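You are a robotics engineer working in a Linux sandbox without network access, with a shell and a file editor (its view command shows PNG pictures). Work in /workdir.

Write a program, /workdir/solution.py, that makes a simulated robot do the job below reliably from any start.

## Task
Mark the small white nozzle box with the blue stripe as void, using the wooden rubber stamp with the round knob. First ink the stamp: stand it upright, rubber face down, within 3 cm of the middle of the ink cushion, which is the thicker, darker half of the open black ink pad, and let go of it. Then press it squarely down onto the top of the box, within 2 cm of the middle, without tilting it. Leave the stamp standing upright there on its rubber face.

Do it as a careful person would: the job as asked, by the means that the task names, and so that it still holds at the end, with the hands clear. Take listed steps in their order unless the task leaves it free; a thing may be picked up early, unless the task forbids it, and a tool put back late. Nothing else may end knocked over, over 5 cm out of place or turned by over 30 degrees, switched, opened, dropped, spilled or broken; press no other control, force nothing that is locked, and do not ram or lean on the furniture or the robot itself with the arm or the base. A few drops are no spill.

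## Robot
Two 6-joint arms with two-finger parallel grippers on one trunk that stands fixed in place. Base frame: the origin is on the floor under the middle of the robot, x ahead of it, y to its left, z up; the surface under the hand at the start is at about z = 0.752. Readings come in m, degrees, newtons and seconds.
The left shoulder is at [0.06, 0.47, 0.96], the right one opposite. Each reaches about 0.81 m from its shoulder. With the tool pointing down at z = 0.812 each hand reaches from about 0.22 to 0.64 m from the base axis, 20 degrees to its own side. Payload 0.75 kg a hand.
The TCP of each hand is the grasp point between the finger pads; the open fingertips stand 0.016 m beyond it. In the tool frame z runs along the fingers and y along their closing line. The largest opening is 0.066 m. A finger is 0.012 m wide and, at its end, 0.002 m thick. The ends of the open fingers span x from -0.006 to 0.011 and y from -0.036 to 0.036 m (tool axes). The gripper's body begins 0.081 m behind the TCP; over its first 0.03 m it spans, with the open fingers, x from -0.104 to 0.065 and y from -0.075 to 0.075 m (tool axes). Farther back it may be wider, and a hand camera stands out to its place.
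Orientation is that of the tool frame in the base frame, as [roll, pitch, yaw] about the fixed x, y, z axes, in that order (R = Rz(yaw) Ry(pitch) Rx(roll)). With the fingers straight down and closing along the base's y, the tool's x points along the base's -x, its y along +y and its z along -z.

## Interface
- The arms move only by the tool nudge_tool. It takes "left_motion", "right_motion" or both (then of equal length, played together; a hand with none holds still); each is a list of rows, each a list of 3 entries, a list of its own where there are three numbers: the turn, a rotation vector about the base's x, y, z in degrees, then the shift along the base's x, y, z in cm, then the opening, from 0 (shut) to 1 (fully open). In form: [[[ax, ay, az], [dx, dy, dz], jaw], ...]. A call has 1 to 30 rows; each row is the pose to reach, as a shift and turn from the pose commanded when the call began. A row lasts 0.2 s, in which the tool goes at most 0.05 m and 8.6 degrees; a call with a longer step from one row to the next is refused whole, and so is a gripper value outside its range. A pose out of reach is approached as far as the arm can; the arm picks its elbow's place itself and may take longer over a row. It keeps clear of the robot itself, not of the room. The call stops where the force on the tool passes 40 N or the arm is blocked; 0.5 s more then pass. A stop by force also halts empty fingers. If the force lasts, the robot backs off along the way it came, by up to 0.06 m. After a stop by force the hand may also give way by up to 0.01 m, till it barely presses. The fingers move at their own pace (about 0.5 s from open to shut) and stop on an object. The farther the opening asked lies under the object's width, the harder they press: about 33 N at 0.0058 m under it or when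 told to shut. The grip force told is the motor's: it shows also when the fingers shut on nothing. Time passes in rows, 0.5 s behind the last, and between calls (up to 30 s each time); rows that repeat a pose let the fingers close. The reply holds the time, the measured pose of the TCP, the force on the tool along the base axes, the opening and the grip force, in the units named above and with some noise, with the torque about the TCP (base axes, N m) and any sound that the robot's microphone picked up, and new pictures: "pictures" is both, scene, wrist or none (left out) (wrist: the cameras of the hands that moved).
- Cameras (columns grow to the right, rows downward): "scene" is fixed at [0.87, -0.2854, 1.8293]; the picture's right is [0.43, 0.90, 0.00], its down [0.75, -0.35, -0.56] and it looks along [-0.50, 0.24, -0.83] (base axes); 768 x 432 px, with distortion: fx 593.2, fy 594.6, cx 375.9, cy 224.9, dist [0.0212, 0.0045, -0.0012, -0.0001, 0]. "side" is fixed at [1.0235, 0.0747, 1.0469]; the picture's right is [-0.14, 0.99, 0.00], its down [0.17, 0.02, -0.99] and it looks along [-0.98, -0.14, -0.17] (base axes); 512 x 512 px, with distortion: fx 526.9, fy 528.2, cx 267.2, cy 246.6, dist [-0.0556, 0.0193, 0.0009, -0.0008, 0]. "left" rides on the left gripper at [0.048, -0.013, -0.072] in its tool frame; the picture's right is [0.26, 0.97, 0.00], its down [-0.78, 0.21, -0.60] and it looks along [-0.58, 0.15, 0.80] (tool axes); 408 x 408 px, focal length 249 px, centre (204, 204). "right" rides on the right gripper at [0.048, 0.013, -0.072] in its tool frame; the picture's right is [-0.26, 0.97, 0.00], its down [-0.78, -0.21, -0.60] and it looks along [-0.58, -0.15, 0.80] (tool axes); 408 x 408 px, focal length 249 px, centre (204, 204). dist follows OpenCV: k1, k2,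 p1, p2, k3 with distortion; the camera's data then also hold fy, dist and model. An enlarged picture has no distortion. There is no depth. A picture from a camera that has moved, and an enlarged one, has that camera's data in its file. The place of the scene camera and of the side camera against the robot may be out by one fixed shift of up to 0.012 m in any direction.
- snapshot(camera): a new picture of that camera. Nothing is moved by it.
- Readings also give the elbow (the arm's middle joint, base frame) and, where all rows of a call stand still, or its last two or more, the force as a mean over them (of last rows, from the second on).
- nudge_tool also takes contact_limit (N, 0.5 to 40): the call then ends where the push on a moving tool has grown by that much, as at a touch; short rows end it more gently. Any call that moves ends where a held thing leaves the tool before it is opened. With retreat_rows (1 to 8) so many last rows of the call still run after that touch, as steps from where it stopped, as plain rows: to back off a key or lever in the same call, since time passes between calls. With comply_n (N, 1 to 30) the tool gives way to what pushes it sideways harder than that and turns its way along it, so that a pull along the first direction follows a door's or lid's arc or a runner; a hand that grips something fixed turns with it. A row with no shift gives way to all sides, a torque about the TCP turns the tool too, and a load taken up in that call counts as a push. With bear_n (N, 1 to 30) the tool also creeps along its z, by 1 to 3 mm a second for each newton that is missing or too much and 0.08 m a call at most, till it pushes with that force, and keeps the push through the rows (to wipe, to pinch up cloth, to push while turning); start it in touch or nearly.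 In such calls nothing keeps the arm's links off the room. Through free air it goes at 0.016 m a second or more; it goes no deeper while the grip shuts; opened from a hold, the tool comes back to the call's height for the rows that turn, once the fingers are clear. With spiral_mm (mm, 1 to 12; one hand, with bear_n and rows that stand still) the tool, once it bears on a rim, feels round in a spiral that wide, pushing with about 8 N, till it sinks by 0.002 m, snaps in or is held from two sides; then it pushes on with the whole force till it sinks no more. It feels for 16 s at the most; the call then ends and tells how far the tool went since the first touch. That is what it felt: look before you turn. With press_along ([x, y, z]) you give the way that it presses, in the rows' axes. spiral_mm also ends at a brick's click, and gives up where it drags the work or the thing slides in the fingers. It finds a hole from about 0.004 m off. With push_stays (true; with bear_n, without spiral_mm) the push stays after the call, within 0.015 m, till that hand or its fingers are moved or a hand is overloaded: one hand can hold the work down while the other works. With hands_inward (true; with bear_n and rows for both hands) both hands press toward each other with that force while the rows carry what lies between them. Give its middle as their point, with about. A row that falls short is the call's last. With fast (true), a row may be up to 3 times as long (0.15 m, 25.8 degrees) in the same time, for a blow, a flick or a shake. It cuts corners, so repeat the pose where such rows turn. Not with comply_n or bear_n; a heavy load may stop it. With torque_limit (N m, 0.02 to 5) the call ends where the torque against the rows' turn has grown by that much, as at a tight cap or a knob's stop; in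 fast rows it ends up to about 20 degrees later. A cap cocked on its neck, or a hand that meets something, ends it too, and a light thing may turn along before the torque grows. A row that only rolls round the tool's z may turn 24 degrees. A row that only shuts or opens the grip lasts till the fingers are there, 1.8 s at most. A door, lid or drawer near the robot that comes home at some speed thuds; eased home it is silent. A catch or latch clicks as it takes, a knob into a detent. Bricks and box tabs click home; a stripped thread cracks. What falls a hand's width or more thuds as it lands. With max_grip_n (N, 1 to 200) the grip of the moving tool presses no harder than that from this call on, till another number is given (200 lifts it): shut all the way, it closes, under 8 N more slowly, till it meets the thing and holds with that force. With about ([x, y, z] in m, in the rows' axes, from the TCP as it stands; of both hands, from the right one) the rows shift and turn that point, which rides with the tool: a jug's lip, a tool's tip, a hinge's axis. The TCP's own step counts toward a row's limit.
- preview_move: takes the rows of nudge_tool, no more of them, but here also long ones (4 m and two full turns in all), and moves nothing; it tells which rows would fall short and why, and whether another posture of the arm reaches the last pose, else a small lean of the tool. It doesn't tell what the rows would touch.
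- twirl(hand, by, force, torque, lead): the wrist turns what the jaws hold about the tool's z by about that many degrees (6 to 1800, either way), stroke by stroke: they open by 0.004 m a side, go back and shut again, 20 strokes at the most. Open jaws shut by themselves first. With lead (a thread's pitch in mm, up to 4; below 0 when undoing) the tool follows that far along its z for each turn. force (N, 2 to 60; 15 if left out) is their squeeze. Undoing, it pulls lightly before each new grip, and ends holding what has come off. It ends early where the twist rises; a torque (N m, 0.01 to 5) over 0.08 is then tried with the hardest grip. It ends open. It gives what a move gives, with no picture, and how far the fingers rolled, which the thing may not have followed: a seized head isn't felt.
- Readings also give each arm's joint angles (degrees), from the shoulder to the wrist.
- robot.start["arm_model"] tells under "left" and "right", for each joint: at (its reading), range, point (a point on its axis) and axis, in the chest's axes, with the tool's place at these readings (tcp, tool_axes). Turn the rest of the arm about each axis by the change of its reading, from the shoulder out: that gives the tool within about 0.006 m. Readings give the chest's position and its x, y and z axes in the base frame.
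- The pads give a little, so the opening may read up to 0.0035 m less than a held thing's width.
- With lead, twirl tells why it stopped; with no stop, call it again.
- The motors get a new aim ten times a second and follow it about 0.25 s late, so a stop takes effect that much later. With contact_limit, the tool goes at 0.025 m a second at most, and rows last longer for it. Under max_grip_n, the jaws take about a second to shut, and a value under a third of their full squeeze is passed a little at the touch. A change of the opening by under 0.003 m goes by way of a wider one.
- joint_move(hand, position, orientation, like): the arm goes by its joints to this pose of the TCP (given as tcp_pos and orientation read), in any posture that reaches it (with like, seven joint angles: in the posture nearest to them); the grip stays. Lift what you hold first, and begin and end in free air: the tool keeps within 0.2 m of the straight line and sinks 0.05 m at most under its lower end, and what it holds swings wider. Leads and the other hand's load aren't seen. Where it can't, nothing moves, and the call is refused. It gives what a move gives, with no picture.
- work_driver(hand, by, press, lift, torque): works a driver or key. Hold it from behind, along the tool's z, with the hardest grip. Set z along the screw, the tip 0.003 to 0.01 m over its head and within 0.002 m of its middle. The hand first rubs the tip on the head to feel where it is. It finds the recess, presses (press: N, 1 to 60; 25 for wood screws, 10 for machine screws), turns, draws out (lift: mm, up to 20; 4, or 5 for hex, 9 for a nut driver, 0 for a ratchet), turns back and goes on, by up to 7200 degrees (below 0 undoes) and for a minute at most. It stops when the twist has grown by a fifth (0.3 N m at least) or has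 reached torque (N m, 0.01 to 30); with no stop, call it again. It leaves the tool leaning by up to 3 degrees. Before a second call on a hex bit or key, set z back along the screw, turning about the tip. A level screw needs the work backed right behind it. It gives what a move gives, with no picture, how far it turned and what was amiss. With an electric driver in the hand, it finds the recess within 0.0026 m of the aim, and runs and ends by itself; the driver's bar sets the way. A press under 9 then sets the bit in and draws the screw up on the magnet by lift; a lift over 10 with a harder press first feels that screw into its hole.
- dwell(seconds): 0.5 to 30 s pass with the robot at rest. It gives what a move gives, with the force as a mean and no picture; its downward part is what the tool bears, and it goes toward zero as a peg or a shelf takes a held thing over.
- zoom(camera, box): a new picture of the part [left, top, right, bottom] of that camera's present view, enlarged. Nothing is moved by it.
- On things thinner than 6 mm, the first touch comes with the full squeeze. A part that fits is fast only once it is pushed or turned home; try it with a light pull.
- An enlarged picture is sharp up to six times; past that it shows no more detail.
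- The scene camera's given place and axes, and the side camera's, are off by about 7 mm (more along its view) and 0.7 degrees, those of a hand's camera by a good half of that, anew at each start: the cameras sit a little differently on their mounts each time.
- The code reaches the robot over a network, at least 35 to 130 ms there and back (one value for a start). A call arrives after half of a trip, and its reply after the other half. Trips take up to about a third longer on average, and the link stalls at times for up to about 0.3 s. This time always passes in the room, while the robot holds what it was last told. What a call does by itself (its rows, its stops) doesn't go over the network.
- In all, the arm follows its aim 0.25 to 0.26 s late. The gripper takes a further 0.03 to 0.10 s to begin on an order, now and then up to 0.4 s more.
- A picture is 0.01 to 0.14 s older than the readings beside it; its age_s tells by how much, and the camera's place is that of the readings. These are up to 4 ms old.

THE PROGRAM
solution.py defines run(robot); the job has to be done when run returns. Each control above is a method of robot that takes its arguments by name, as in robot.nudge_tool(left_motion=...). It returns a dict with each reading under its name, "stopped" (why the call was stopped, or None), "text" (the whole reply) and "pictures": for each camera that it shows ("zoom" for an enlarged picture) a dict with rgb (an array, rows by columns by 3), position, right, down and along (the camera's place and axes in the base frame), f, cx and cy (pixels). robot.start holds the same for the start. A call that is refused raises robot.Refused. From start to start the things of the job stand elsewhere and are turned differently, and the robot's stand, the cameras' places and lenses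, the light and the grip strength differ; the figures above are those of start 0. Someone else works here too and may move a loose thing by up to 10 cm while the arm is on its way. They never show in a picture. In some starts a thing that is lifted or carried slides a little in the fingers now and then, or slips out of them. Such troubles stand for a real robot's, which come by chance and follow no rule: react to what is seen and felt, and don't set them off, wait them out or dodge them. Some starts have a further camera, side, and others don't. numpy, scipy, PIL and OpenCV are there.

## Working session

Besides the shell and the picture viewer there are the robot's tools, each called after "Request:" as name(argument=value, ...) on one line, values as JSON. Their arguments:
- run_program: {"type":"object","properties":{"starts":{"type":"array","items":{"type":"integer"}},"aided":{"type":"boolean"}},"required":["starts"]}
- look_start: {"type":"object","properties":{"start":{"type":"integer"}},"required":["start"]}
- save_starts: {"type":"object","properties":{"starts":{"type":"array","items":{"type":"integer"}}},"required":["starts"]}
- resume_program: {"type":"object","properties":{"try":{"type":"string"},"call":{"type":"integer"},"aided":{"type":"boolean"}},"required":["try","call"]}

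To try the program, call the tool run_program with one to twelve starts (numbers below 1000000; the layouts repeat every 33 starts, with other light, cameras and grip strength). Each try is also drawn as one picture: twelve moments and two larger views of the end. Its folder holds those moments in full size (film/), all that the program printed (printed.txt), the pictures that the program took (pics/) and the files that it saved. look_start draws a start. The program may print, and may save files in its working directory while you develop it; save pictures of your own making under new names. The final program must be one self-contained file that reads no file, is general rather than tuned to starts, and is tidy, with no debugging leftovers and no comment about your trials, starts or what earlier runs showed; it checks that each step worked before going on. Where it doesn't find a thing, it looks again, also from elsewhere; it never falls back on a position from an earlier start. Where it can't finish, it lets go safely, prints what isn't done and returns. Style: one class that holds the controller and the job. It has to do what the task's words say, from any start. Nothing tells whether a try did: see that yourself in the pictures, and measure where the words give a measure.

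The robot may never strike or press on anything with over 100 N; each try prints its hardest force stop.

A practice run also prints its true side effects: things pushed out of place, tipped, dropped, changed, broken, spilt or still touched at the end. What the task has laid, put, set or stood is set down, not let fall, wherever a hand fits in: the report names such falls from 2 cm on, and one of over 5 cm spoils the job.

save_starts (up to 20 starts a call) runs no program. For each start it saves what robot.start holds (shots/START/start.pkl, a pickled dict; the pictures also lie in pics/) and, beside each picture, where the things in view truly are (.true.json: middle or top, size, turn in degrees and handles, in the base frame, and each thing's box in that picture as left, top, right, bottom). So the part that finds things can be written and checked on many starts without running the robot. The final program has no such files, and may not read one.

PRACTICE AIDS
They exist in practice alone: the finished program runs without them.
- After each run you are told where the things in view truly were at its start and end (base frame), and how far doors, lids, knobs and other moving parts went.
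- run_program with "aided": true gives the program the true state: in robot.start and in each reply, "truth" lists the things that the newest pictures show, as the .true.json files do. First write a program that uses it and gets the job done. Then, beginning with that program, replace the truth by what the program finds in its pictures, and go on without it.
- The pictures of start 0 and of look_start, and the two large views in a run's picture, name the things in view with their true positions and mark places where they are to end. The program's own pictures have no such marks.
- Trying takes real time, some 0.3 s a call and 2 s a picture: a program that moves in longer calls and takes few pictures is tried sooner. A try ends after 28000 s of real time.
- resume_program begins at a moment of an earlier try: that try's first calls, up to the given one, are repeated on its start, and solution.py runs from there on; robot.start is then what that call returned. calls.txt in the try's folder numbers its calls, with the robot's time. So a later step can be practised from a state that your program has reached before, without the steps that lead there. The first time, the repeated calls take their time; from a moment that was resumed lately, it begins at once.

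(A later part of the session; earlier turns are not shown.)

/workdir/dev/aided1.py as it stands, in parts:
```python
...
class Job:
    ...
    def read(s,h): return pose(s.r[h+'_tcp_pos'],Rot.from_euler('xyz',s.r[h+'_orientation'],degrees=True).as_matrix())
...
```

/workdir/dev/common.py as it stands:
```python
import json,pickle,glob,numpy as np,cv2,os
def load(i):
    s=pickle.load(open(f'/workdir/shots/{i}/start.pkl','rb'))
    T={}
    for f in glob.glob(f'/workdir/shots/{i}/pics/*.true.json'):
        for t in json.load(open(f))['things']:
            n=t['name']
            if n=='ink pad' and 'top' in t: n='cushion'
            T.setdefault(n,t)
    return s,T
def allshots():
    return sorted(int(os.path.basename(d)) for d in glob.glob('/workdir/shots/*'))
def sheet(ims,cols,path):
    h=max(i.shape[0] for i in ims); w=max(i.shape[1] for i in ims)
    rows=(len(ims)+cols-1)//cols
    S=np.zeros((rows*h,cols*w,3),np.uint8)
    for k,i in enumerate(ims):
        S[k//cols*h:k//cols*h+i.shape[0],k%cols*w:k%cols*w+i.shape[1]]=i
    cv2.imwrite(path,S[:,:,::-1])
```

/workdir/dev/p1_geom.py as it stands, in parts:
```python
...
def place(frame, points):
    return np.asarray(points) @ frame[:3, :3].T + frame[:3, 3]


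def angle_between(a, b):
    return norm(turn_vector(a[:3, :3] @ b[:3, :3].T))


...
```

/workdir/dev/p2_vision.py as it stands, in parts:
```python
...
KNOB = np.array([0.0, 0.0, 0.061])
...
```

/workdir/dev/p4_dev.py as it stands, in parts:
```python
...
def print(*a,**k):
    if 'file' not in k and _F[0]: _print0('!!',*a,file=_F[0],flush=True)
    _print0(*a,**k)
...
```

Request:
run_program(starts=[136,106,107,108,109,110,111,112])

```text
start 136: the program ran to its end; ended at 74 s after 25 calls; force stops 0; side effects: none; picture: runs/010_start136/film.png
truly, at the start (base frame, m): rubber stamp middle [0.313, 0.189, 0.791], turned -90.0 degrees; ink pad top [0.53, -0.071, 0.766], turned 52.0 degrees; nozzle box middle [0.411, -0.289, 0.777], turned -75.0 degrees; probe switch middle [0.39, 0.22, 0.789], turned to -0.0 degrees (shut 0.0, open 60.0); laser height probe middle [0.446, 0.22, 0.767], turned 0.0 degrees; ink pad middle [0.502, -0.048, 0.76], turned 52.0 degrees
truly, at the end (base frame, m): rubber stamp middle [0.313, 0.189, 0.791], turned -90.0 degrees; ink pad top [0.53, -0.071, 0.766], turned 52.0 degrees; nozzle box middle [0.411, -0.289, 0.777], turned -75.0 degrees; probe switch middle [0.39, 0.22, 0.789], turned to -0.0 degrees (shut 0.0, open 60.0); laser height probe middle [0.446, 0.22, 0.767], turned 0.0 degrees; ink pad middle [0.502, -0.048, 0.76], turned 52.0 degrees
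truly, parts that move: probe switch turns from 0 (shut) to 60 (open) degrees: -0 at the start, -0 to -0 on the way, -0 at the end; RUN key slides from 0 (shut) to 2 (open) mm: -0 at the start, -0 to -0 on the way, -0 at the end; REC key slides from 0 (shut) to 2 (open) mm: -0 at the start, -0 to -0 on the way, -0 at the end; SPEED key slides from 0 (shut) to 2 (open) mm: -0 at the start, -0 to -0 on the way, -0 at the end; X plus key slides from 0 (shut) to 2 (open) mm: -0 at the start, -0 to -0 on the way, -0 at the end; pendant stop button slides from 0 (shut) to 6 (open) mm: 0 at the start, 0 to 0 on the way, 0 at the end; RESET key slides from 0 (shut) to 2 (open) mm: -0 at the start, -0 to -0 on the way, -0 at the end; Y minus key slides from 0 (shut) to 2 (open) mm: -0 at the start, -0 to -0 on the way, -0 at the end
Setback: no hand reaches both the stamp and the ink cushion
Setback: no hand reaches both the stamp and the ink cushion
Setback: no hand reaches both the stamp and the ink cushion
calls 25 views 10 cpu 17

start 106: the program ran to its end; ended at 182 s after 82 calls; force stops 0; side effects: none; picture: runs/010_start106/film.png
truly, at the start (base frame, m): rubber stamp middle [0.576, 0.029, 0.791], turned -90.0 degrees; ink pad top [0.447, -0.022, 0.766], turned -168.0 degrees; nozzle box middle [0.53, -0.267, 0.777], turned -16.0 degrees; ink pad middle [0.455, -0.057, 0.76], turned -168.0 degrees; probe switch middle [0.56, 0.22, 0.789], turned to -0.0 degrees (shut 0.0, open 60.0); laser height probe middle [0.616, 0.22, 0.767], turned 0.0 degrees; pendant stop button middle [0.561, 0.371, 0.836], slid to 0.0 (shut 0.0, open 0.006); pendant enabling button middle [0.505, 0.395, 0.796], slid to -0.0 (shut 0.0, open 0.003)
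truly, at the end (base frame, m): rubber stamp middle [0.532, -0.265, 0.841], turned 176.0 degrees; ink pad top [0.447, -0.023, 0.766], turned -167.0 degrees; nozzle box middle [0.53, -0.267, 0.777], turned -16.0 degrees; GAS key middle [0.453, 0.529, 0.812], slid to -0.0 (shut 0.0, open 0.002); CLEAR key middle [0.436, 0.551, 0.812], slid to -0.0 (shut 0.0, open 0.002); HOLD key middle [0.471, 0.506, 0.812], slid to -0.0 (shut 0.0, open 0.002); RUN key middle [0.489, 0.484, 0.812], slid to -0.0 (shut 0.0, open 0.002); DEL key middle [0.476, 0.547, 0.812], slid to -0.0 (shut 0.0, open 0.002); HOME key middle [0.459, 0.569, 0.812], slid to -0.0 (shut 0.0, open 0.002); REC key middle [0.494, 0.524, 0.812], slid to -0.0 (shut 0.0, open 0.002); pendant enabling button middle [0.505, 0.395, 0.796], slid to -0.0 (shut 0.0, open 0.003); SPEED key middle [0.511, 0.502, 0.812], slid to -0.0 (shut 0.0, open 0.002); pendant stop button middle [0.561, 0.371, 0.836], slid to 0.0 (shut 0.0, open 0.006); Y plus key middle [0.499, 0.564, 0.812], slid to -0.0 (shut 0.0, open 0.002); Z plus key middle [0.482, 0.587, 0.812], slid to -0.0 (shut 0.0, open 0.002); X plus key middle [0.517, 0.542, 0.812], slid to -0.0 (shut 0.0, open 0.002)
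truly, parts that move: probe switch turns from 0 (shut) to 60 (open) degrees: -0 at the start, -0 to -0 on the way, -0 at the end; pendant stop button slides from 0 (shut) to 6 (open) mm: 0 at the start, 0 to 0 on the way, 0 at the end; pendant enabling button slides from 0 (shut) to 3 (open) mm: -0 at the start, -0 to -0 on the way, -0 at the end; GAS key slides from 0 (shut) to 2 (open) mm: -0 at the start, -0 to -0 on the way, -0 at the end; CLEAR key slides from 0 (shut) to 2 (open) mm: -0 at the start, -0 to -0 on the way, -0 at the end; HOLD key slides from 0 (shut) to 2 (open) mm: -0 at the start, -0 to -0 on the way, -0 at the end; RUN key slides from 0 (shut) to 2 (open) mm: -0 at the start, -0 to -0 on the way, -0 at the end; DEL key slides from 0 (shut) to 2 (open) mm: -0 at the start, -0 to -0 on the way, -0 at the end
calls 82 views 30 cpu 41

start 107: the program ran to its end; ended at 173 s after 75 calls; force stops 0; side effects: none; picture: runs/010_start107/film.png
truly, at the start (base frame, m): rubber stamp middle [0.302, 0.257, 0.791], turned -90.0 degrees; ink pad top [0.35, 0.039, 0.766], turned -105.0 degrees; nozzle box middle [0.461, -0.122, 0.777], turned -157.0 degrees; ink pad middle [0.385, 0.029, 0.76], turned -105.0 degrees; probe switch middle [0.44, 0.331, 0.789], turned to -0.0 degrees (shut 0.0, open 60.0); laser height probe middle [0.495, 0.331, 0.767], turned 0.0 degrees; pendant stop button middle [0.56, 0.421, 0.836], slid to 0.0 (shut 0.0, open 0.006); pendant enabling button middle [0.505, 0.445, 0.796], slid to -0.0 (shut 0.0, open 0.003); RUN key middle [0.488, 0.534, 0.812], slid to -0.0 (shut 0.0, open 0.002); HOLD key middle [0.471, 0.556, 0.812], slid to -0.0 (shut 0.0, open 0.002); SPEED key middle [0.511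, 0.552, 0.812], slid to -0.0 (shut 0.0, open 0.002); GAS key middle [0.453, 0.579, 0.812], slid to -0.0 (shut 0.0, open 0.002); REC key middle [0.494, 0.574, 0.812], slid to -0.0 (shut 0.0, open 0.002); teach pendant middle [0.506, 0.589, 0.785], turned -142.0 degrees; CLEAR key middle [0.436, 0.601, 0.812], slid to -0.0 (shut 0.0, open 0.002); RESET key middle [0.534, 0.57, 0.812], slid to -0.0 (shut 0.0, open 0.002)
truly, at the end (base frame, m): rubber stamp middle [0.456, -0.121, 0.841], turned -144.0 degrees; ink pad top [0.35, 0.038, 0.766], turned -105.0 degrees; nozzle box middle [0.461, -0.122, 0.777], turned -157.0 degrees; probe switch middle [0.44, 0.331, 0.789], turned to -0.0 degrees (shut 0.0, open 60.0); HOLD key middle [0.471, 0.556, 0.812], slid to -0.0 (shut 0.0, open 0.002); GAS key middle [0.453, 0.579, 0.812], slid to -0.0 (shut 0.0, open 0.002); RUN key middle [0.488, 0.534, 0.812], slid to -0.0 (shut 0.0, open 0.002); CLEAR key middle [0.436, 0.601, 0.812], slid to -0.0 (shut 0.0, open 0.002); pendant enabling button middle [0.505, 0.445, 0.796], slid to -0.0 (shut 0.0, open 0.003); pendant stop button middle [0.56, 0.421, 0.836], slid to 0.0 (shut 0.0, open 0.006); REC key middle [0.494, 0.574, 0.812], slid to -0.0 (shut 0.0, open 0.002); DEL key middle [0.476, 0.597, 0.812], slid to -0.0 (shut 0.0, open 0.002); SPEED key middle [0.511, 0.552, 0.812], slid to -0.0 (shut 0.0, open 0.002); HOME key middle [0.459, 0.619, 0.812], slid to -0.0 (shut 0.0, open 0.002); laser height probe middle [0.495, 0.331, 0.767], turned 0.0 degrees; X plus key middle [0.517, 0.592, 0.812], slid to -0.0 (shut 0.0, open 0.002)
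truly, parts that move: probe switch turns from 0 (shut) to 60 (open) degrees: -0 at the start, -0 to -0 on the way, -0 at the end; pendant stop button slides from 0 (shut) to 6 (open) mm: 0 at the start, 0 to 0 on the way, 0 at the end; pendant enabling button slides from 0 (shut) to 3 (open) mm: -0 at the start, -0 to -0 on the way, -0 at the end; RUN key slides from 0 (shut) to 2 (open) mm: -0 at the start, -0 to -0 on the way, -0 at the end; HOLD key slides from 0 (shut) to 2 (open) mm: -0 at the start, -0 to -0 on the way, -0 at the end; SPEED key slides from 0 (shut) to 2 (open) mm: -0 at the start, -0 to -0 on the way, -0 at the end; GAS key slides from 0 (shut) to 2 (open) mm: -0 at the start, -0 to -0 on the way, -0 at the end; REC key slides from 0 (shut) to 2 (open) mm: -0 at the start, -0 to -0 on the way, -0 at the end
calls 75 views 28 cpu 41

start 108: the program ran to its end; ended at 171 s after 73 calls; force stops 0; side effects: none; picture: runs/010_start108/film.png
truly, at the start (base frame, m): rubber stamp middle [0.351, 0.085, 0.791], turned -90.0 degrees; ink pad top [0.447, -0.23, 0.766], turned -36.0 degrees; nozzle box middle [0.443, -0.408, 0.777], turned 155.0 degrees; probe switch middle [0.44, 0.148, 0.789], turned to -0.0 degrees (shut 0.0, open 60.0); ink pad middle [0.468, -0.2, 0.76], turned -36.0 degrees; laser height probe middle [0.496, 0.148, 0.767], turned 0.0 degrees; clear spatter guard middle [0.667, -0.35, 0.787], turned -90.0 degrees
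truly, at the end (base frame, m): rubber stamp middle [0.444, -0.407, 0.841], turned -25.0 degrees; ink pad top [0.447, -0.23, 0.766], turned -36.0 degrees; nozzle box middle [0.443, -0.408, 0.777], turned 155.0 degrees; ink pad middle [0.468, -0.2, 0.76], turned -36.0 degrees; probe switch middle [0.44, 0.148, 0.789], turned to -0.0 degrees (shut 0.0, open 60.0); laser height probe middle [0.496, 0.148, 0.767], turned 0.0 degrees
truly, parts that move: probe switch turns from 0 (shut) to 60 (open) degrees: -0 at the start, -0 to -0 on the way, -0 at the end; pendant stop button slides from 0 (shut) to 6 (open) mm: 0 at the start, 0 to 0 on the way, 0 at the end; pendant mode switch turns from 0 (shut) to 60 (open) degrees: 0 at the start, 0 to 0 on the way, 0 at the end; vise screw turns from 0 (shut) to 360 (open) degrees: 0 at the start, 0 to 0 on the way, 0 at the end; HOLD key slides from 0 (shut) to 2 (open) mm: -0 at the start, -0 to -0 on the way, -0 at the end; RUN key slides from 0 (shut) to 2 (open) mm: -0 at the start, -0 to -0 on the way, -0 at the end; GAS key slides from 0 (shut) to 2 (open) mm: -0 at the start, -0 to -0 on the way, -0 at the end; pendant enabling button slides from 0 (shut) to 3 (open) mm: -0 at the start, -0 to -0 on the way, -0 at the end
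calls 73 views 27 cpu 40

start 109: the program ran to its end; ended at 160 s after 73 calls; force stops 0; side effects: none; picture: runs/010_start109/film.png
truly, at the start (base frame, m): rubber stamp middle [0.536, -0.032, 0.791], turned -90.0 degrees; ink pad top [0.346, -0.24, 0.766], turned -76.0 degrees; nozzle box middle [0.269, -0.356, 0.777], turned 162.0 degrees; GAS key middle [0.453, 0.579, 0.812], slid to -0.0 (shut 0.0, open 0.002); CLEAR key middle [0.436, 0.601, 0.812], slid to -0.0 (shut 0.0, open 0.002); HOLD key middle [0.471, 0.556, 0.812], slid to -0.0 (shut 0.0, open 0.002); DEL key middle [0.476, 0.597, 0.812], slid to -0.0 (shut 0.0, open 0.002); HOME key middle [0.459, 0.619, 0.812], slid to -0.0 (shut 0.0, open 0.002); RUN key middle [0.488, 0.534, 0.812], slid to -0.0 (shut 0.0, open 0.002); REC key middle [0.494, 0.574, 0.812], slid to -0.0 (shut 0.0, open 0.002); SPEED key middle [0.511, 0.552, 0.812], slid to -0.0 (shut 0.0, open 0.002); Y plus key middle [0.499, 0.615, 0.812], slid to -0.0 (shut 0.0, open 0.002); Z plus key middle [0.481, 0.637, 0.812], slid to -0.0 (shut 0.0, open 0.002); X plus key middle [0.517, 0.592, 0.812], slid to -0.0 (shut 0.0, open 0.002); RESET key middle [0.534, 0.57, 0.812], slid to -0.0 (shut 0.0, open 0.002); Y minus key middle [0.522, 0.632, 0.812], slid to -0.0 (shut 0.0, open 0.002)
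truly, at the end (base frame, m): rubber stamp middle [0.273, -0.355, 0.841], turned 163.0 degrees; ink pad top [0.346, -0.24, 0.766], turned -76.0 degrees; nozzle box middle [0.269, -0.356, 0.777], turned 163.0 degrees; HOLD key middle [0.471, 0.556, 0.812], slid to -0.0 (shut 0.0, open 0.002); RUN key middle [0.488, 0.534, 0.812], slid to -0.0 (shut 0.0, open 0.002); GAS key middle [0.453, 0.579, 0.812], slid to -0.0 (shut 0.0, open 0.002); pendant enabling button middle [0.505, 0.445, 0.796], slid to -0.0 (shut 0.0, open 0.003); CLEAR key middle [0.436, 0.601, 0.812], slid to -0.0 (shut 0.0, open 0.002); pendant stop button middle [0.56, 0.421, 0.836], slid to 0.0 (shut 0.0, open 0.006); REC key middle [0.494, 0.574, 0.812], slid to -0.0 (shut 0.0, open 0.002); ink pad middle [0.381, -0.231, 0.76], turned -76.0 degrees; SPEED key middle [0.511, 0.552, 0.812], slid to -0.0 (shut 0.0, open 0.002); DEL key middle [0.476, 0.597, 0.812], slid to -0.0 (shut 0.0, open 0.002); HOME key middle [0.459, 0.619, 0.812], slid to -0.0 (shut 0.0, open 0.002); X plus key middle [0.517, 0.592, 0.812], slid to -0.0 (shut 0.0, open 0.002); RESET key middle [0.534, 0.57, 0.812], slid to -0.0 (shut 0.0, open 0.002)
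truly, parts that move: GAS key slides from 0 (shut) to 2 (open) mm: -0 at the start, -0 to -0 on the way, -0 at the end; CLEAR key slides from 0 (shut) to 2 (open) mm: -0 at the start, -0 to -0 on the way, -0 at the end; HOLD key slides from 0 (shut) to 2 (open) mm: -0 at the start, -0 to -0 on the way, -0 at the end; DEL key slides from 0 (shut) to 2 (open) mm: -0 at the start, -0 to -0 on the way, -0 at the end; HOME key slides from 0 (shut) to 2 (open) mm: -0 at the start, -0 to -0 on the way, -0 at the end; RUN key slides from 0 (shut) to 2 (open) mm: -0 at the start, -0 to -0 on the way, -0 at the end; REC key slides from 0 (shut) to 2 (open) mm: -0 at the start, -0 to -0 on the way, -0 at the end; SPEED key slides from 0 (shut) to 2 (open) mm: -0 at the start, -0 to -0 on the way, -0 at the end
calls 73 views 29 cpu 41

start 110: the program ran to its end; ended at 166 s after 72 calls; force stops 0; side effects: none; picture: runs/010_start110/film.png
truly, at the start (base frame, m): rubber stamp middle [0.435, 0.083, 0.791], turned -90.0 degrees; ink pad top [0.353, -0.001, 0.766], turned 112.0 degrees; nozzle box middle [0.358, -0.207, 0.777], turned 114.0 degrees; ink pad middle [0.319, -0.014, 0.76], turned 112.0 degrees; probe switch middle [0.443, 0.27, 0.789], turned to -0.0 degrees (shut 0.0, open 60.0); laser height probe middle [0.499, 0.27, 0.767], turned 0.0 degrees
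truly, at the end (base frame, m): rubber stamp middle [0.361, -0.204, 0.841], turned -64.0 degrees; ink pad top [0.353, -0.001, 0.766], turned 112.0 degrees; nozzle box middle [0.358, -0.207, 0.777], turned 114.0 degrees; probe switch middle [0.443, 0.27, 0.789], turned to -0.0 degrees (shut 0.0, open 60.0); GAS key middle [0.503, 0.579, 0.812], slid to -0.0 (shut 0.0, open 0.002); HOLD key middle [0.521, 0.556, 0.812], slid to -0.0 (shut 0.0, open 0.002); CLEAR key middle [0.486, 0.601, 0.812], slid to -0.0 (shut 0.0, open 0.002); RUN key middle [0.539, 0.534, 0.812], slid to -0.0 (shut 0.0, open 0.002); pendant enabling button middle [0.555, 0.445, 0.796], slid to -0.0 (shut 0.0, open 0.003); DEL key middle [0.526, 0.597, 0.812], slid to -0.0 (shut 0.0, open 0.002); pendant stop button middle [0.611, 0.421, 0.836], slid to 0.0 (shut 0.0, open 0.006); REC key middle [0.544, 0.574, 0.812], slid to -0.0 (shut 0.0, open 0.002); HOME key middle [0.509, 0.619, 0.812], slid to -0.0 (shut 0.0, open 0.002); laser height probe middle [0.499, 0.27, 0.767], turned 0.0 degrees; SPEED key middle [0.561, 0.552, 0.812], slid to -0.0 (shut 0.0, open 0.002); Y plus key middle [0.549, 0.614, 0.812], slid to -0.0 (shut 0.0, open 0.002)
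truly, parts that move: probe switch turns from 0 (shut) to 60 (open) degrees: -0 at the start, -0 to -0 on the way, -0 at the end; GAS key slides from 0 (shut) to 2 (open) mm: -0 at the start, -0 to -0 on the way, -0 at the end; HOLD key slides from 0 (shut) to 2 (open) mm: -0 at the start, -0 to -0 on the way, -0 at the end; CLEAR key slides from 0 (shut) to 2 (open) mm: -0 at the start, -0 to -0 on the way, -0 at the end; RUN key slides from 0 (shut) to 2 (open) mm: -0 at the start, -0 to -0 on the way, -0 at the end; pendant enabling button slides from 0 (shut) to 3 (open) mm: -0 at the start, -0 to -0 on the way, -0 at the end; DEL key slides from 0 (shut) to 2 (open) mm: -0 at the start, -0 to -0 on the way, -0 at the end; REC key slides from 0 (shut) to 2 (open) mm: -0 at the start, -0 to -0 on the way, -0 at the end
calls 72 views 27 cpu 41

start 111: the program ran to its end; ended at 329 s after 114 calls; force stops 1, the hardest at 40 N; side effects: stamp is still touched; nitrogen is still touched; picture: runs/010_start111/film.png
truly, at the start (base frame, m): rubber stamp middle [0.301, 0.033, 0.791], turned -90.0 degrees; ink pad top [0.444, 0.099, 0.766], turned 169.0 degrees; nozzle box middle [0.397, -0.279, 0.777], turned -84.0 degrees; ink pad middle [0.437, 0.064, 0.76], turned 169.0 degrees; probe switch middle [0.351, 0.27, 0.789], turned to -0.0 degrees (shut 0.0, open 60.0); laser height probe middle [0.407, 0.27, 0.767], turned 0.0 degrees; clear spatter guard middle [0.667, -0.35, 0.787], turned -90.0 degrees; pendant stop button middle [0.561, 0.421, 0.836], slid to 0.0 (shut 0.0, open 0.006); pendant enabling button middle [0.505, 0.445, 0.796], slid to -0.0 (shut 0.0, open 0.003)
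truly, at the end (base frame, m): rubber stamp middle [0.505, -0.676, 0.896], turned -57.0 degrees; ink pad top [0.444, 0.099, 0.766], turned 169.0 degrees; nozzle box middle [0.397, -0.279, 0.777], turned -84.0 degrees; probe switch middle [0.351, 0.27, 0.789], turned to -0.0 degrees (shut 0.0, open 60.0); HOLD key middle [0.471, 0.556, 0.812], slid to -0.0 (shut 0.0, open 0.002); RUN key middle [0.489, 0.534, 0.812], slid to -0.0 (shut 0.0, open 0.002); GAS key middle [0.453, 0.579, 0.812], slid to -0.0 (shut 0.0, open 0.002); pendant enabling button middle [0.505, 0.445, 0.796], slid to -0.0 (shut 0.0, open 0.003); CLEAR key middle [0.436, 0.601, 0.812], slid to -0.0 (shut 0.0, open 0.002); laser height probe middle [0.407, 0.27, 0.767], turned 0.0 degrees; pendant stop button middle [0.561, 0.421, 0.836], slid to 0.0 (shut 0.0, open 0.006); REC key middle [0.494, 0.574, 0.812], slid to -0.0 (shut 0.0, open 0.002); SPEED key middle [0.511, 0.552, 0.812], slid to -0.0 (shut 0.0, open 0.002); DEL key middle [0.476, 0.597, 0.812], slid to -0.0 (shut 0.0, open 0.002); HOME key middle [0.459, 0.619, 0.812], slid to -0.0 (shut 0.0, open 0.002); X plus key middle [0.517, 0.592, 0.812], slid to -0.0 (shut 0.0, open 0.002)
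truly, parts that move: probe switch turns from 0 (shut) to 60 (open) degrees: -0 at the start, -0 to -0 on the way, -0 at the end; pendant stop button slides from 0 (shut) to 6 (open) mm: 0 at the start, 0 to 0 on the way, 0 at the end; pendant enabling button slides from 0 (shut) to 3 (open) mm: -0 at the start, -0 to -0 on the way, -0 at the end; HOLD key slides from 0 (shut) to 2 (open) mm: -0 at the start, -0 to -0 on the way, -0 at the end; RUN key slides from 0 (shut) to 2 (open) mm: -0 at the start, -0 to -0 on the way, -0 at the end; GAS key slides from 0 (shut) to 2 (open) mm: -0 at the start, -0 to -0 on the way, -0 at the end; CLEAR key slides from 0 (shut) to 2 (open) mm: -0 at the start, -0 to -0 on the way, -0 at the end; REC key slides from 0 (shut) to 2 (open) mm: -0 at the start, -0 to -0 on the way, -0 at the end
Setback: the right hand was stopped (stopped in row 7 (right hand): the force on the tool passed its limit at 40 N (the readings are from after the stop); the commanded pose is now the measured one)
Setback: the right hand was stopped (stopped in row 23 (right hand): the arm was blocked (forearm on something outside); the commanded pose is now the measured one)
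Setback: the right hand was stopped (stopped in row 8 (right hand): the arm was blocked (forearm on something outside); the commanded pose is now the measured one)
calls 114 views 49 cpu 87

start 112: the program ran to its end; ended at 181 s after 74 calls; force stops 0; side effects: none; picture: runs/010_start112/film.png
truly, at the start (base frame, m): rubber stamp middle [0.27, 0.142, 0.791], turned -90.0 degrees; ink pad top [0.378, -0.079, 0.766], turned 110.0 degrees; nozzle box middle [0.21, -0.271, 0.777], turned -88.0 degrees; probe switch middle [0.244, 0.22, 0.789], turned to -0.0 degrees (shut 0.0, open 60.0); laser height probe middle [0.3, 0.22, 0.767], turned 0.0 degrees; ink pad middle [0.344, -0.091, 0.76], turned 110.0 degrees; clear spatter guard middle [0.667, -0.4, 0.787], turned -90.0 degrees
truly, at the end (base frame, m): rubber stamp middle [0.21, -0.272, 0.841], turned -90.0 degrees; ink pad top [0.378, -0.079, 0.766], turned 110.0 degrees; nozzle box middle [0.21, -0.271, 0.777], turned -88.0 degrees; pendant stop button middle [0.56, 0.371, 0.836], slid to 0.0 (shut 0.0, open 0.006); probe switch middle [0.244, 0.22, 0.789], turned to -0.0 degrees (shut 0.0, open 60.0); laser height probe middle [0.3, 0.22, 0.767], turned 0.0 degrees; teach pendant middle [0.506, 0.539, 0.785], turned -142.0 degrees; clear spatter guard middle [0.667, -0.4, 0.787], turned -90.0 degrees
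truly, parts that move: probe switch turns from 0 (shut) to 60 (open) degrees: -0 at the start, -0 to -0 on the way, -0 at the end; pendant stop button slides from 0 (shut) to 6 (open) mm: 0 at the start, 0 to 0 on the way, 0 at the end; RUN key slides from 0 (shut) to 2 (open) mm: -0 at the start, -0 to -0 on the way, -0 at the end; REC key slides from 0 (shut) to 2 (open) mm: -0 at the start, -0 to -0 on the way, -0 at the end; pendant enabling button slides from 0 (shut) to 3 (open) mm: -0 at the start, -0 to -0 on the way, -0 at the end; SPEED key slides from 0 (shut) to 2 (open) mm: -0 at the start, -0 to -0 on the way, -0 at the end; Y plus key slides from 0 (shut) to 2 (open) mm: -0 at the start, -0 to -0 on the way, -0 at the end; X plus key slides from 0 (shut) to 2 (open) mm: -0 at the start, -0 to -0 on the way, -0 at the end
calls 74 views 30 cpu 47
```

```bash
cd /workdir && awk '/STAMP_ON nozzle/{f=1} f' runs/010_start111/trace.txt | cut -c1-200 | head -130
```

```text
STAMP_ON nozzle box
SEEK_FLAT nozzle box
  #39 zoom {'camera': 'scene', 'box': [108, 88, 768, 432]}
    view15 scene (435, 768, 3)
    find_flat box h0.52 [392,-282,802] y-85 t0.0 m13.1 sh0.88 (2.4s)
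  #40 t100.1 l n18 d[-125,337,93] -> [303,419,1073] F[13,-4,5] w66.2   
  #41 t102.5 r n9 d[29,115,-94] -> [327,-303,972] F[0,-2,6] w66.1   
  #42 t103.3 r n1 d[0,0,0] -> [327,-303,971] F[0,-2,5] w66.1   
    view16 r grid 82 err [4,1,-6] [-2,1,1]
    find_flat box h0.15 [398,-276,802] y-85 t0.0 m16.7 sh1.00 (0.8s)
SEEK_STAMP
  #43 t107.3 r n9 d[-31,-118,84] -> [292,-421,1045] F[1,2,-8] w66.1   
  #44 t111.7 l n19 d[125,-337,-110] -> [426,84,961] F[-18,21,-6] w66.2   
  #45 t112.4 l n1 d[0,0,0] -> [426,84,961] F[-18,20,-6] w66.2   
    view17 l grid 70 err [-2,0,-2] [-3,0,1]
    find_stamp [446,101,766] y-10 t0.1 ov0.89 sh1.00 (1.3s)
    best_grasp right head60 lean37 (1.0s)
PICK
  #46 t119.5 l n18 d[-124,336,91] -> [305,417,1053] F[12,-5,4] w66.2   
  #47 t124.9 r n24 d[120,473,-82] -> [414,47,960] F[-11,-15,-2] w66.1   
  #48 t126.4 r n5 d[-1,5,-48] -> [415,53,918] F[3,3,6] w66.1   
  #49 t127.2 r n1 d[0,0,0] -> [415,53,918] F[1,3,5] w66.1   
    view18 r grid 56 err [4,4,-8] [-2,0,1]
    fit_stamp [447,101,764] y-9 t0.3 ov0.91 sh0.96 (0.5s)
  #50 t130.1 r n5 d[17,27,-53] -> [430,78,860] F[-12,-18,2] w66.1   
  #51 t131.3 r n3 d[2,2,5] -> [431,82,865] F[-14,-19,2] w66.1   
  #52 t132.0 r n1 d[0,0,0] -> [431,82,865] F[-13,-18,2] w66.1   
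    view19 r grid 34 err [3,4,-8] [-2,0,1]
    fit_stamp [446,102,764] y-10 t0.6 ov0.90 sh0.99 (0.5s)
  #53 t134.2 r n4 d[15,20,-33] -> [445,100,832] F[-4,-7,3] w66.1   
  #54 t135.0 r n1 d[0,0,0] -> [445,100,832] F[-4,-7,4] w66.1   
    view20 r grid None err [3,4,-8] [-2,0,1]
    fit_stamp [446,102,763] y-9 t0.2 ov0.84 sh0.98 (0.5s)
  #55 t137.2 r n3 d[0,0,0] -> [445,101,832] F[-15,-20,2] w27.2   
  #56 t137.9 r n1 d[0,0,0] -> [445,101,832] F[-13,-20,2] w27.2   
    view21 r grid None err [3,4,-8] [-2,0,1]
    fit_stamp [447,102,762] y-9 t1.2 ov0.82 sh0.88 (0.5s)
  #57 t140.8 r n8 d[0,0,86] -> [444,101,886] F[-2,-2,-9] w27.2   
  #58 t142.4 r n5 d[1,0,32] -> [448,103,917] F[-1,-2,-9] w27.2   
SEEK_FLAT nozzle box
  #59 t149.0 r n30 d[-178,-380,1] -> [270,-272,957] F[5,11,-2] w27.2   
  #60 t150.9 r n7 d[-35,-44,0] -> [237,-316,960] F[6,11,-3] w27.2   
  #61 t152.5 r n5 d[-1,-4,-42] -> [234,-322,923] F[0,3,5] w27.2   
  #62 t153.2 r n1 d[0,0,0] -> [234,-322,923] F[0,1,6] w27.2   
    view22 r grid 21 err [10,1,2] [-2,-1,0]
    fit_stamp [242,-319,864] y-101 t0.8 ov0.90 sh0.88 (0.3s)
    find_flat box h0.15 [398,-276,802] y-85 t0.0 m5.7 sh0.94 (0.8s)
  #63 zoom {'camera': 'scene', 'box': [108, 88, 768, 432]}
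    view23 scene (435, 768, 3)
    find_flat box h0.52 [356,-63,802] y-15 t0.0 m1.6 sh0.19 (3.1s)
  #64 zoom {'camera': 'scene', 'box': [108, 88, 768, 432]}
    view24 scene (435, 768, 3)
    find_flat box h0.52 [332,-87,802] y-105 t0.0 m1.6 sh0.11 (2.1s)
  #65 t163.7 r n14 d[-45,121,-15] -> [190,-201,904] F[0,0,5] w27.2   
  #66 t164.4 r n1 d[0,0,0] -> [190,-201,904] F[0,0,5] w27.2   
    view25 r grid 21 err [11,2,-2] [-1,-2,0]
    fit_stamp [199,-200,842] y-48 t1.3 ov0.91 sh0.83 (0.5s)
    find_flat box h0.15 [348,144,802] y-130 t0.0 m1.7 sh0.22 (0.9s)
  #67 t171.3 r n22 d[239,-161,8] -> [426,-363,908] F[-13,1,0] w27.2   
  #68 t172.1 r n1 d[0,0,0] -> [427,-363,908] F[-12,2,0] w27.2   
    view26 r grid 34 err [0,8,-4] [0,1,2]
    fit_stamp [423,-357,842] y21 t3.7 ov0.84 sh0.88 (0.5s)
    find_flat box h0.15 [399,-278,802] y-85 t0.0 m3.2 sh0.22 (0.8s)
  #69 t180.0 r n27 d[-188,36,6] -> [241,-329,916] F[-1,-9,-2] w27.1   
  #70 t180.8 r n1 d[0,0,0] -> [241,-329,916] F[-2,-10,-1] w27.1   
    view27 r grid 23 err [10,-5,2] [-2,-1,1]
    fit_stamp [248,-335,857] y-101 t3.4 ov0.89 sh0.87 (0.3s)
    find_flat box h0.15 [396,-275,802] y-80 t0.0 m6.2 sh0.72 (0.9s)
  #71 t187.9 r n24 d[69,-306,-8] -> [310,-628,907] F[-5,10,-1] w27.1   
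  #72 t188.7 r n1 d[0,0,0] -> [310,-628,907] F[-6,10,-1] w27.1   
    view28 r grid None err [0,8,-4] [0,1,2]
    fit_stamp [304,-622,842] y-14 t2.8 ov0.89 sh0.87 (0.5s)
    find_flat box h0.15 [381,-484,802] y-100 t0.0 m3.6 sh0.15 (0.9s)
  #73 t192.4 r n7 d[51,-24,6] -> [352,-636,908] F[2,1,-1] w27.1 stopped in row 7 (right hand): the force on the tool passed its limit at 40 N (the readings are from after the stop); the commanded pose
!! Setback: the right hand was stopped (stopped in row 7 (right hand): the force on the tool passed its limit at 40 N (the readings are from after the stop); the commanded pose is now the measured one
RECOVER
STAMP_ON nozzle box
SEEK_FLAT nozzle box
  #74 t198.0 r n25 d[-114,311,6] -> [237,-331,917] F[-2,-10,-1] w27.1  ['stops so far: 1, the hardest at 40 N'] 
  #75 t198.8 r n1 d[0,0,0] -> [238,-331,917] F[0,-10,-2] w27.1  ['stops so far: 1, the hardest at 40 N'] 
    view29 r grid 22 err [7,2,5] [-2,-1,0]
    fit_stamp [240,-329,861] y-102 t3.3 ov0.89 sh0.86 (0.3s)
    find_flat box h0.15 [398,-270,802] y-85 t0.0 m7.1 sh0.69 (0.7s)
  #76 zoom {'camera': 'scene', 'box': [108, 88, 768, 432]}
    view30 scene (435, 768, 3)
    find_flat box h0.52 [278,-369,802] y-170 t0.0 m2.3 sh0.33 (3.0s)
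  #77 t207.8 r n19 d[33,-200,-12] -> [268,-524,904] F[-4,9,-2] w27.1  ['stops so far: 1, the hardest at 40 N'] 
  #78 t208.6 r n1 d[0,0,0] -> [268,-524,904] F[-4,8,-1] w27.1  ['stops so far: 1, the hardest at 40 N'] 
    view31 r grid 18 err [-4,1,9] [0,1,1]
    fit_stamp [258,-524,851] y-24 t3.6 ov0.91 sh0.85 (0.7s)
    find_flat box h0.15 [386,-291,802] y90 t0.0 m3.8 sh0.11 (0.7s)
  #79 t214.9 r n19 d[-39,192,-3] -> [232,-337,900] F[-3,-11,-1] w27.1  ['stops so far: 1, the hardest at 40 N'] 
  #80 t215.7 r n1 d[0,0,0] -> [232,-337,901] F[-2,-9,-1] w27.1  ['stops so far: 1, the hardest at 40 N'] 
    view32 r grid 20 err [11,-2,0] [-2,-1,0]
    fit_stamp [238,-339,838] y-102 t3.1 ov0.90 sh0.84 (0.3s)
    find_flat box h0.15 [398,-276,802] y-85 t0.0 m5.7 sh0.65 (0.7s)
  #81 t218.5 r n4 d[-5,23,9] -> [228,-315,908] F[-2,-6,-1] w27.1  ['stops so far: 1, the hardest at 40 N'] 
  #82 t219.2 r n1 d[0,0,0] -> [228,-315,908] F[-1,-5,-1] w27.1  ['stops so far: 1, the hardest at 40 N'] 
    view33 r grid 14 err [12,-2,0] [-2,-1,0]
    fit_stamp [232,-313,845] y-101 t0.8 ov0.91 sh0.84 (0.4s)
    find_flat box h0.15 [392,-204,802] y-0 t0.0 m3.3 sh0.11 (0.8s)
  #83 zoom {'camera': 'scene', 'box': [108, 88, 768, 432]}
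    view34 scene (435, 768, 3)
    find_flat box h0.52 [374,-24,802] y175 t0.0 m3.1 sh0.28 (3.1s)
  #84 t229.7 r n25 d[214,152,2] -> [438,-160,908] F[-13,-5,0] w27.1  ['stops so far: 1, the hardest at 40 N'] 
  #85 t230.5 r n1 d[0,0,0] -> [438,-160,908] F[-12,-5,-1] w27.1  ['stops so far: 1, the hardest at 40 N'] 
    view35 r grid 39 err [0,8,-6] [-1,1,2]
    fit_stamp [432,-159,838] y6 t3.7 ov0.84 sh0.84 (0.6s)
    find_flat box h0.15 [233,126,802] y-75 t0.0 m2.3 sh0.11 (1.1s)
  #86 t236.7 r n17 d[-185,118,8] -> [257,-45,910] F[-1,-7,-2] w27.1  ['stops so far: 1, the hardest at 40 N'] 
  #87 t237.5 r n1 d[0,0,0] -> [257,-44,910] F[0,-7,-3] w27.1  ['stops so far: 1, the hardest at 40 N'] 
    view36 r grid 42 err [7,2,-5] [-2,-1,0]
    fit_stamp [263,-51,841] y-16 t4.1 ov0.87 sh0.84 (0.6s)
    find_flat box h0.15 [200,246,802] y-100 t0.0 m3.2 sh0.11 (0.9s)
  #88 t242.4 r n11 d[-24,129,5] -> [234,84,918] F[-4,-17,-1] w27.1  ['stops so far: 1, the hardest at 40 N'] 
  #89 t243.1 r n1 d[0,0,0] -> [234,84,918] F[-3,-16,0] w27.1  ['stops so far: 1, the hardest at 40 N'] 
    view37 r grid 40 err [6,2,-6] [-2,-1,0]
    fit_stamp [238,80,847] y-9 t0.9 ov0.86 sh0.83 (0.5s)
    find_flat box h0.15 [164,336,802] y-90 t0.0 m4.5 sh0.20 (0.9s)
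  #90 t250.8 r n26 d[99,-325,-2] -> [333,-238,916] F[10,8,-3] w27.1  ['stops so far: 1, the hardest at 40 N'] 
  #91 t251.5 r n1 d[0,0,0] -> [333,-238,916] F[10,8,-4] w27.1  ['stops so far: 1, the hardest at 40 N'] 
    view38 r grid 45 err [0,9,-5] [0,1,2]
    fit_stamp [329,-233,846] y-5 t2.1 ov0.85 sh0.84 (0.7s)
    find_flat box h0.15 [192,36,802] y90 t0.0 m6.1 sh0.11 (0.9s)
  #92 t256.6 r n12 d[-61,125,-1] -> [269,-117,920] F[-5,-8,2] w27.1  ['stops so far: 1, the hardest at 40 N'] 
  #93 t257.4 r n1 d[0,0,0] -> [269,-117,920] F[-5,-7,2] w27.1  ['stops so far: 1, the hardest at 40 N'] 
    view39 r grid 29 err [0,5,-6] [-1,0,2]
    fit_stamp [269,-119,849] y5 t1.2 ov0.85 sh0.84 (0.5s)
    find_flat box h0.15 [303,45,802] y-85 t0.0 m2.8 sh0.12 (0.8s)
  #94 t263.3 r n17 d[-66,38,-4] -> [206,-77,917] F[-1,-14,-2] w27.0  ['stops so far: 1, the hardest at 40 N'] 
```

View /workdir/runs/010_start111/film.png

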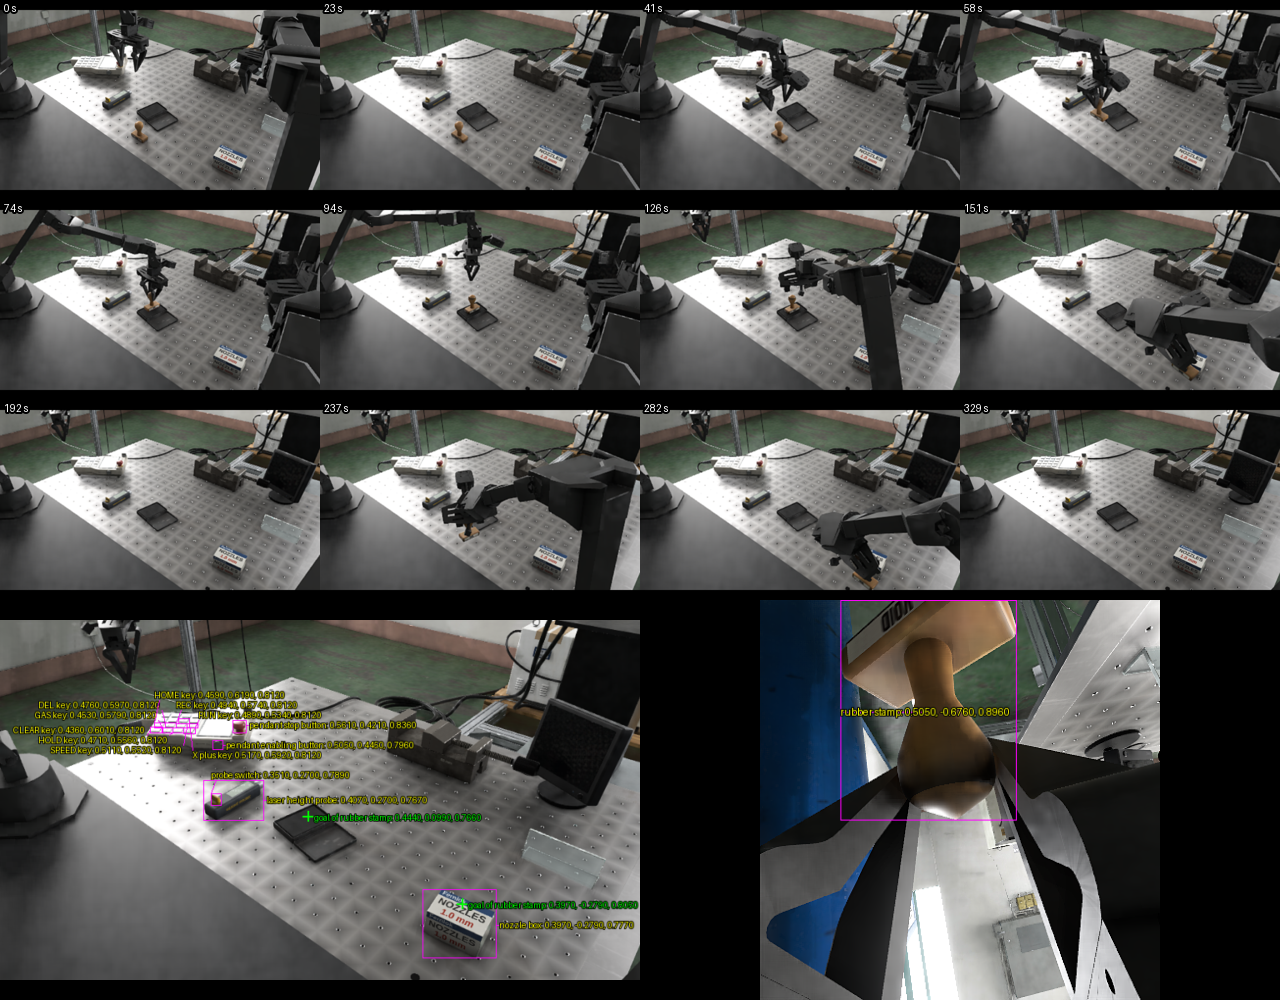

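```bash
cd /workdir/dev && cat > sv.py <<'E'
from common import *
import sys
from p2_vision import *
V=pickle.load(open(f'../runs/{sys.argv[1]}/views.pkl','rb')); ims=[]
for k in map(int,sys.argv[2].split(',')):
    v=V[k]; im=v.rgb.copy()
    cs,_=cv2.findContours(np.uint8(v.clear==0),cv2.RETR_LIST,cv2.CHAIN_APPROX_SIMPLE); cv2.drawContours(im,cs,-1,(255,0,0),1)
    cv2.putText(im,str(k),(5,15),0,0.5,(255,255,0),1); ims.append(im)
sheet(ims,int(sys.argv[3]) if len(sys.argv)>3 else 3,'s1.png')
E
python3 sv.py 010_start111 16,22,27,26,32,21
```

```text
(no output)
```

View /workdir/dev/s1.png

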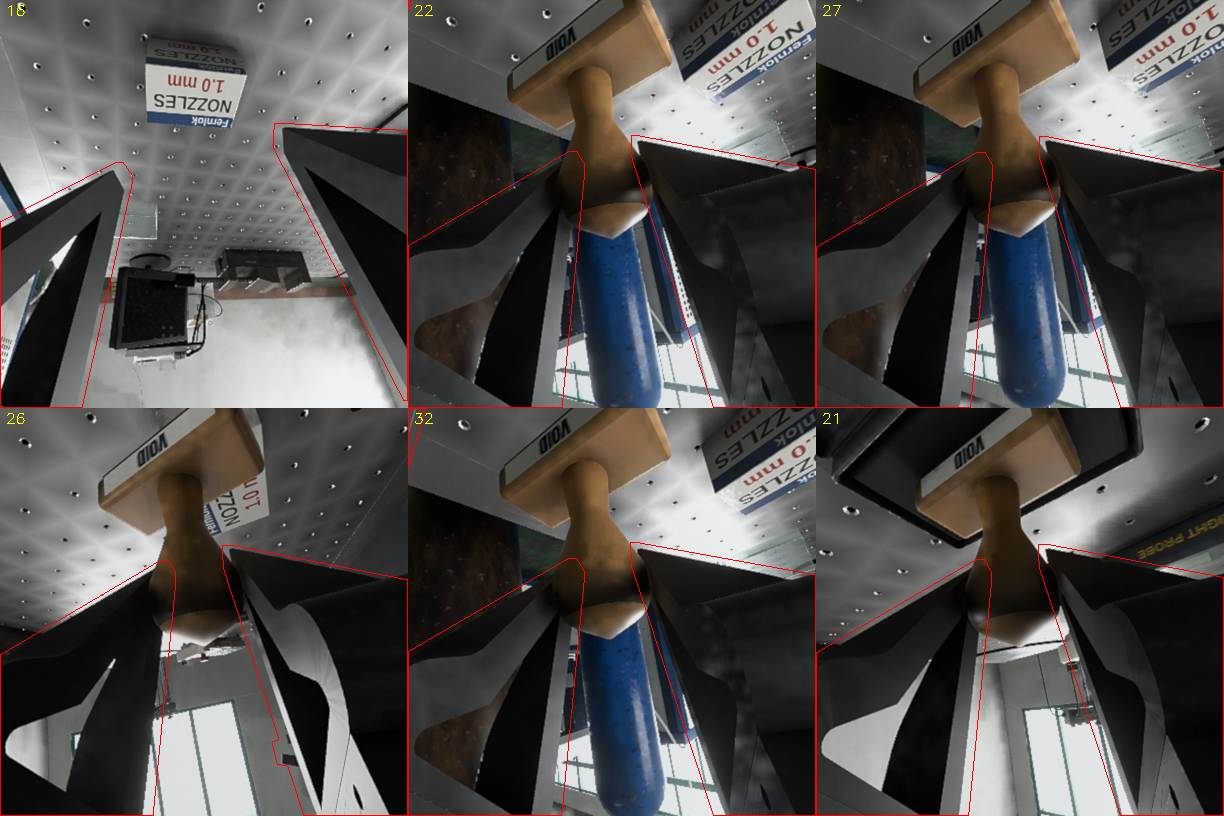

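```bash
cd /workdir
cat > dev/sm.py <<'E'
import sys,glob,re,pickle,numpy as np
from p3_job import *
for d in sorted(glob.glob(f'/workdir/runs/{sys.argv[1]}_*')):
    T=open(d+'/trace.txt').read()
    print(d[14:],'stamp',re.findall(r'find_stamp (\[\S+\])',T)[:3],re.findall(r'best_grasp (\w+ head\S+ lean\d+)',T))
    V=pickle.load(open(d+'/views.pkl','rb')); o=[]; last=None
    for k,v in enumerate(V):
        if v.held is not None and last is not None and not np.allclose(v.held,last): o.append(f"v{k}:{norm(place(v.held,KNOB)-place(last,KNOB))*1000:.0f}mm/{np.degrees(angle_between(v.held,last)):.0f}d")
        last=v.held
    print('     hold changes',*o,' minov',min(re.findall(r'fit_stamp .* ov(\S+)',T),default=None),' min merit',min([float(x) for x in re.findall(r'h0.15 .* m(\S+)',T)],default=None),' low',[float(x) for x in re.findall(r'h0.01 .* m(\S+)',T)])
E
cd dev; python3 sm.py 009; python3 sm.py 010
```

```text
009_start100 stamp ['[220,-29,766]', '[212,-36,753]', '[426,-204,767]'] ['right head10 lean0', 'right head20 lean0']
     hold changes  minov 0.88  min merit 11.0  low [14.1, 14.9, 4.3, 6.2]
009_start101 stamp ['[340,-39,752]', '[347,-33,753]', '[491,-110,767]'] ['right head60 lean10', 'right head30 lean10']
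     hold changes  minov 0.89  min merit 1.6  low [10.2, 10.4, 9.1, 6.9]
009_start102 stamp ['[350,123,766]', '[342,122,753]', '[467,-168,767]'] ['right head60 lean28', 'right head20 lean0']
     hold changes v11:3mm/4d  minov 0.88  min merit 10.5  low [2.7, 6.8, 7.1, 7.1, 4.3, 4.1]
009_start103 stamp ['[317,192,766]', '[315,195,753]'] ['right head60 lean50']
     hold changes v10:2mm/4d v11:3mm/2d  minov 0.78  min merit 11.5  low []
009_start104 stamp ['[320,283,752]', '[307,281,753]', '[286,6,766]'] ['left head-40 lean0', 'right head80 lean0']
     hold changes  minov 0.89  min merit 11.6  low [14.8, 15.0, 3.1, 4.6]
009_start105 stamp ['[520,-62,766]', '[519,-69,752]', '[314,-100,766]'] ['right head40 lean28', 'right head40 lean0']
     hold changes v11:2mm/3d v24:2mm/2d  minov 0.89  min merit 11.9  low [5.3, 7.9, 4.5, 4.5]
010_start106 stamp ['[566,61,752]', '[580,37,752]', '[460,-21,765]'] ['left head-30 lean37', 'right head50 lean18']
     hold changes  minov 0.84  min merit 8.8  low [3.9, 6.9, 6.5, 5.7, 7.0, 3.0, 4.1]
010_start107 stamp ['[307,266,751]', '[304,261,753]', '[357,40,765]'] ['left head-40 lean0', 'right head60 lean18']
     hold changes  minov 0.89  min merit 14.6  low [17.3, 16.2, 5.1, 5.0, 4.9]
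010_start108 stamp ['[364,76,766]', '[347,84,753]', '[444,-228,766]'] ['right head60 lean18', 'right head20 lean0']
     hold changes  minov 0.89  min merit 13.5  low [10.2, 12.5, 7.1, 3.7]
010_start109 stamp ['[535,-26,766]', '[536,-40,753]', '[352,-240,767]'] ['right head50 lean25', 'right head80 lean0']
     hold changes  minov 0.89  min merit 11.6  low [10.1, 10.5, 9.9, 9.0, 8.5]
010_start110 stamp ['[435,89,767]', '[431,77,753]', '[349,-9,766]'] ['left head-60 lean10', 'right head50 lean10']
     hold changes  minov 0.89  min merit 12.2  low [5.1, 7.5, 9.4, 5.7]
010_start111 stamp ['[292,32,752]', '[303,36,752]', '[446,101,766]'] ['left head-90 lean0', 'right head60 lean37']
     hold changes v30:3mm/1d v36:2mm/1d v44:3mm/1d  minov 0.82  min merit 1.7  low [9.7, 10.6]
010_start112 stamp ['[276,153,765]', '[268,145,753]', '[379,-78,767]'] ['left head-80 lean25', 'right head30 lean0']
     hold changes v28:1mm/2d  minov 0.89  min merit 1.0  low [0.2, 5.2, 1.0, 1.0]
010_start136 stamp ['[318,184,753]', '[316,195,753]', '[316,195,753]'] []
     hold changes  minov None  min merit 23.0  low []
```

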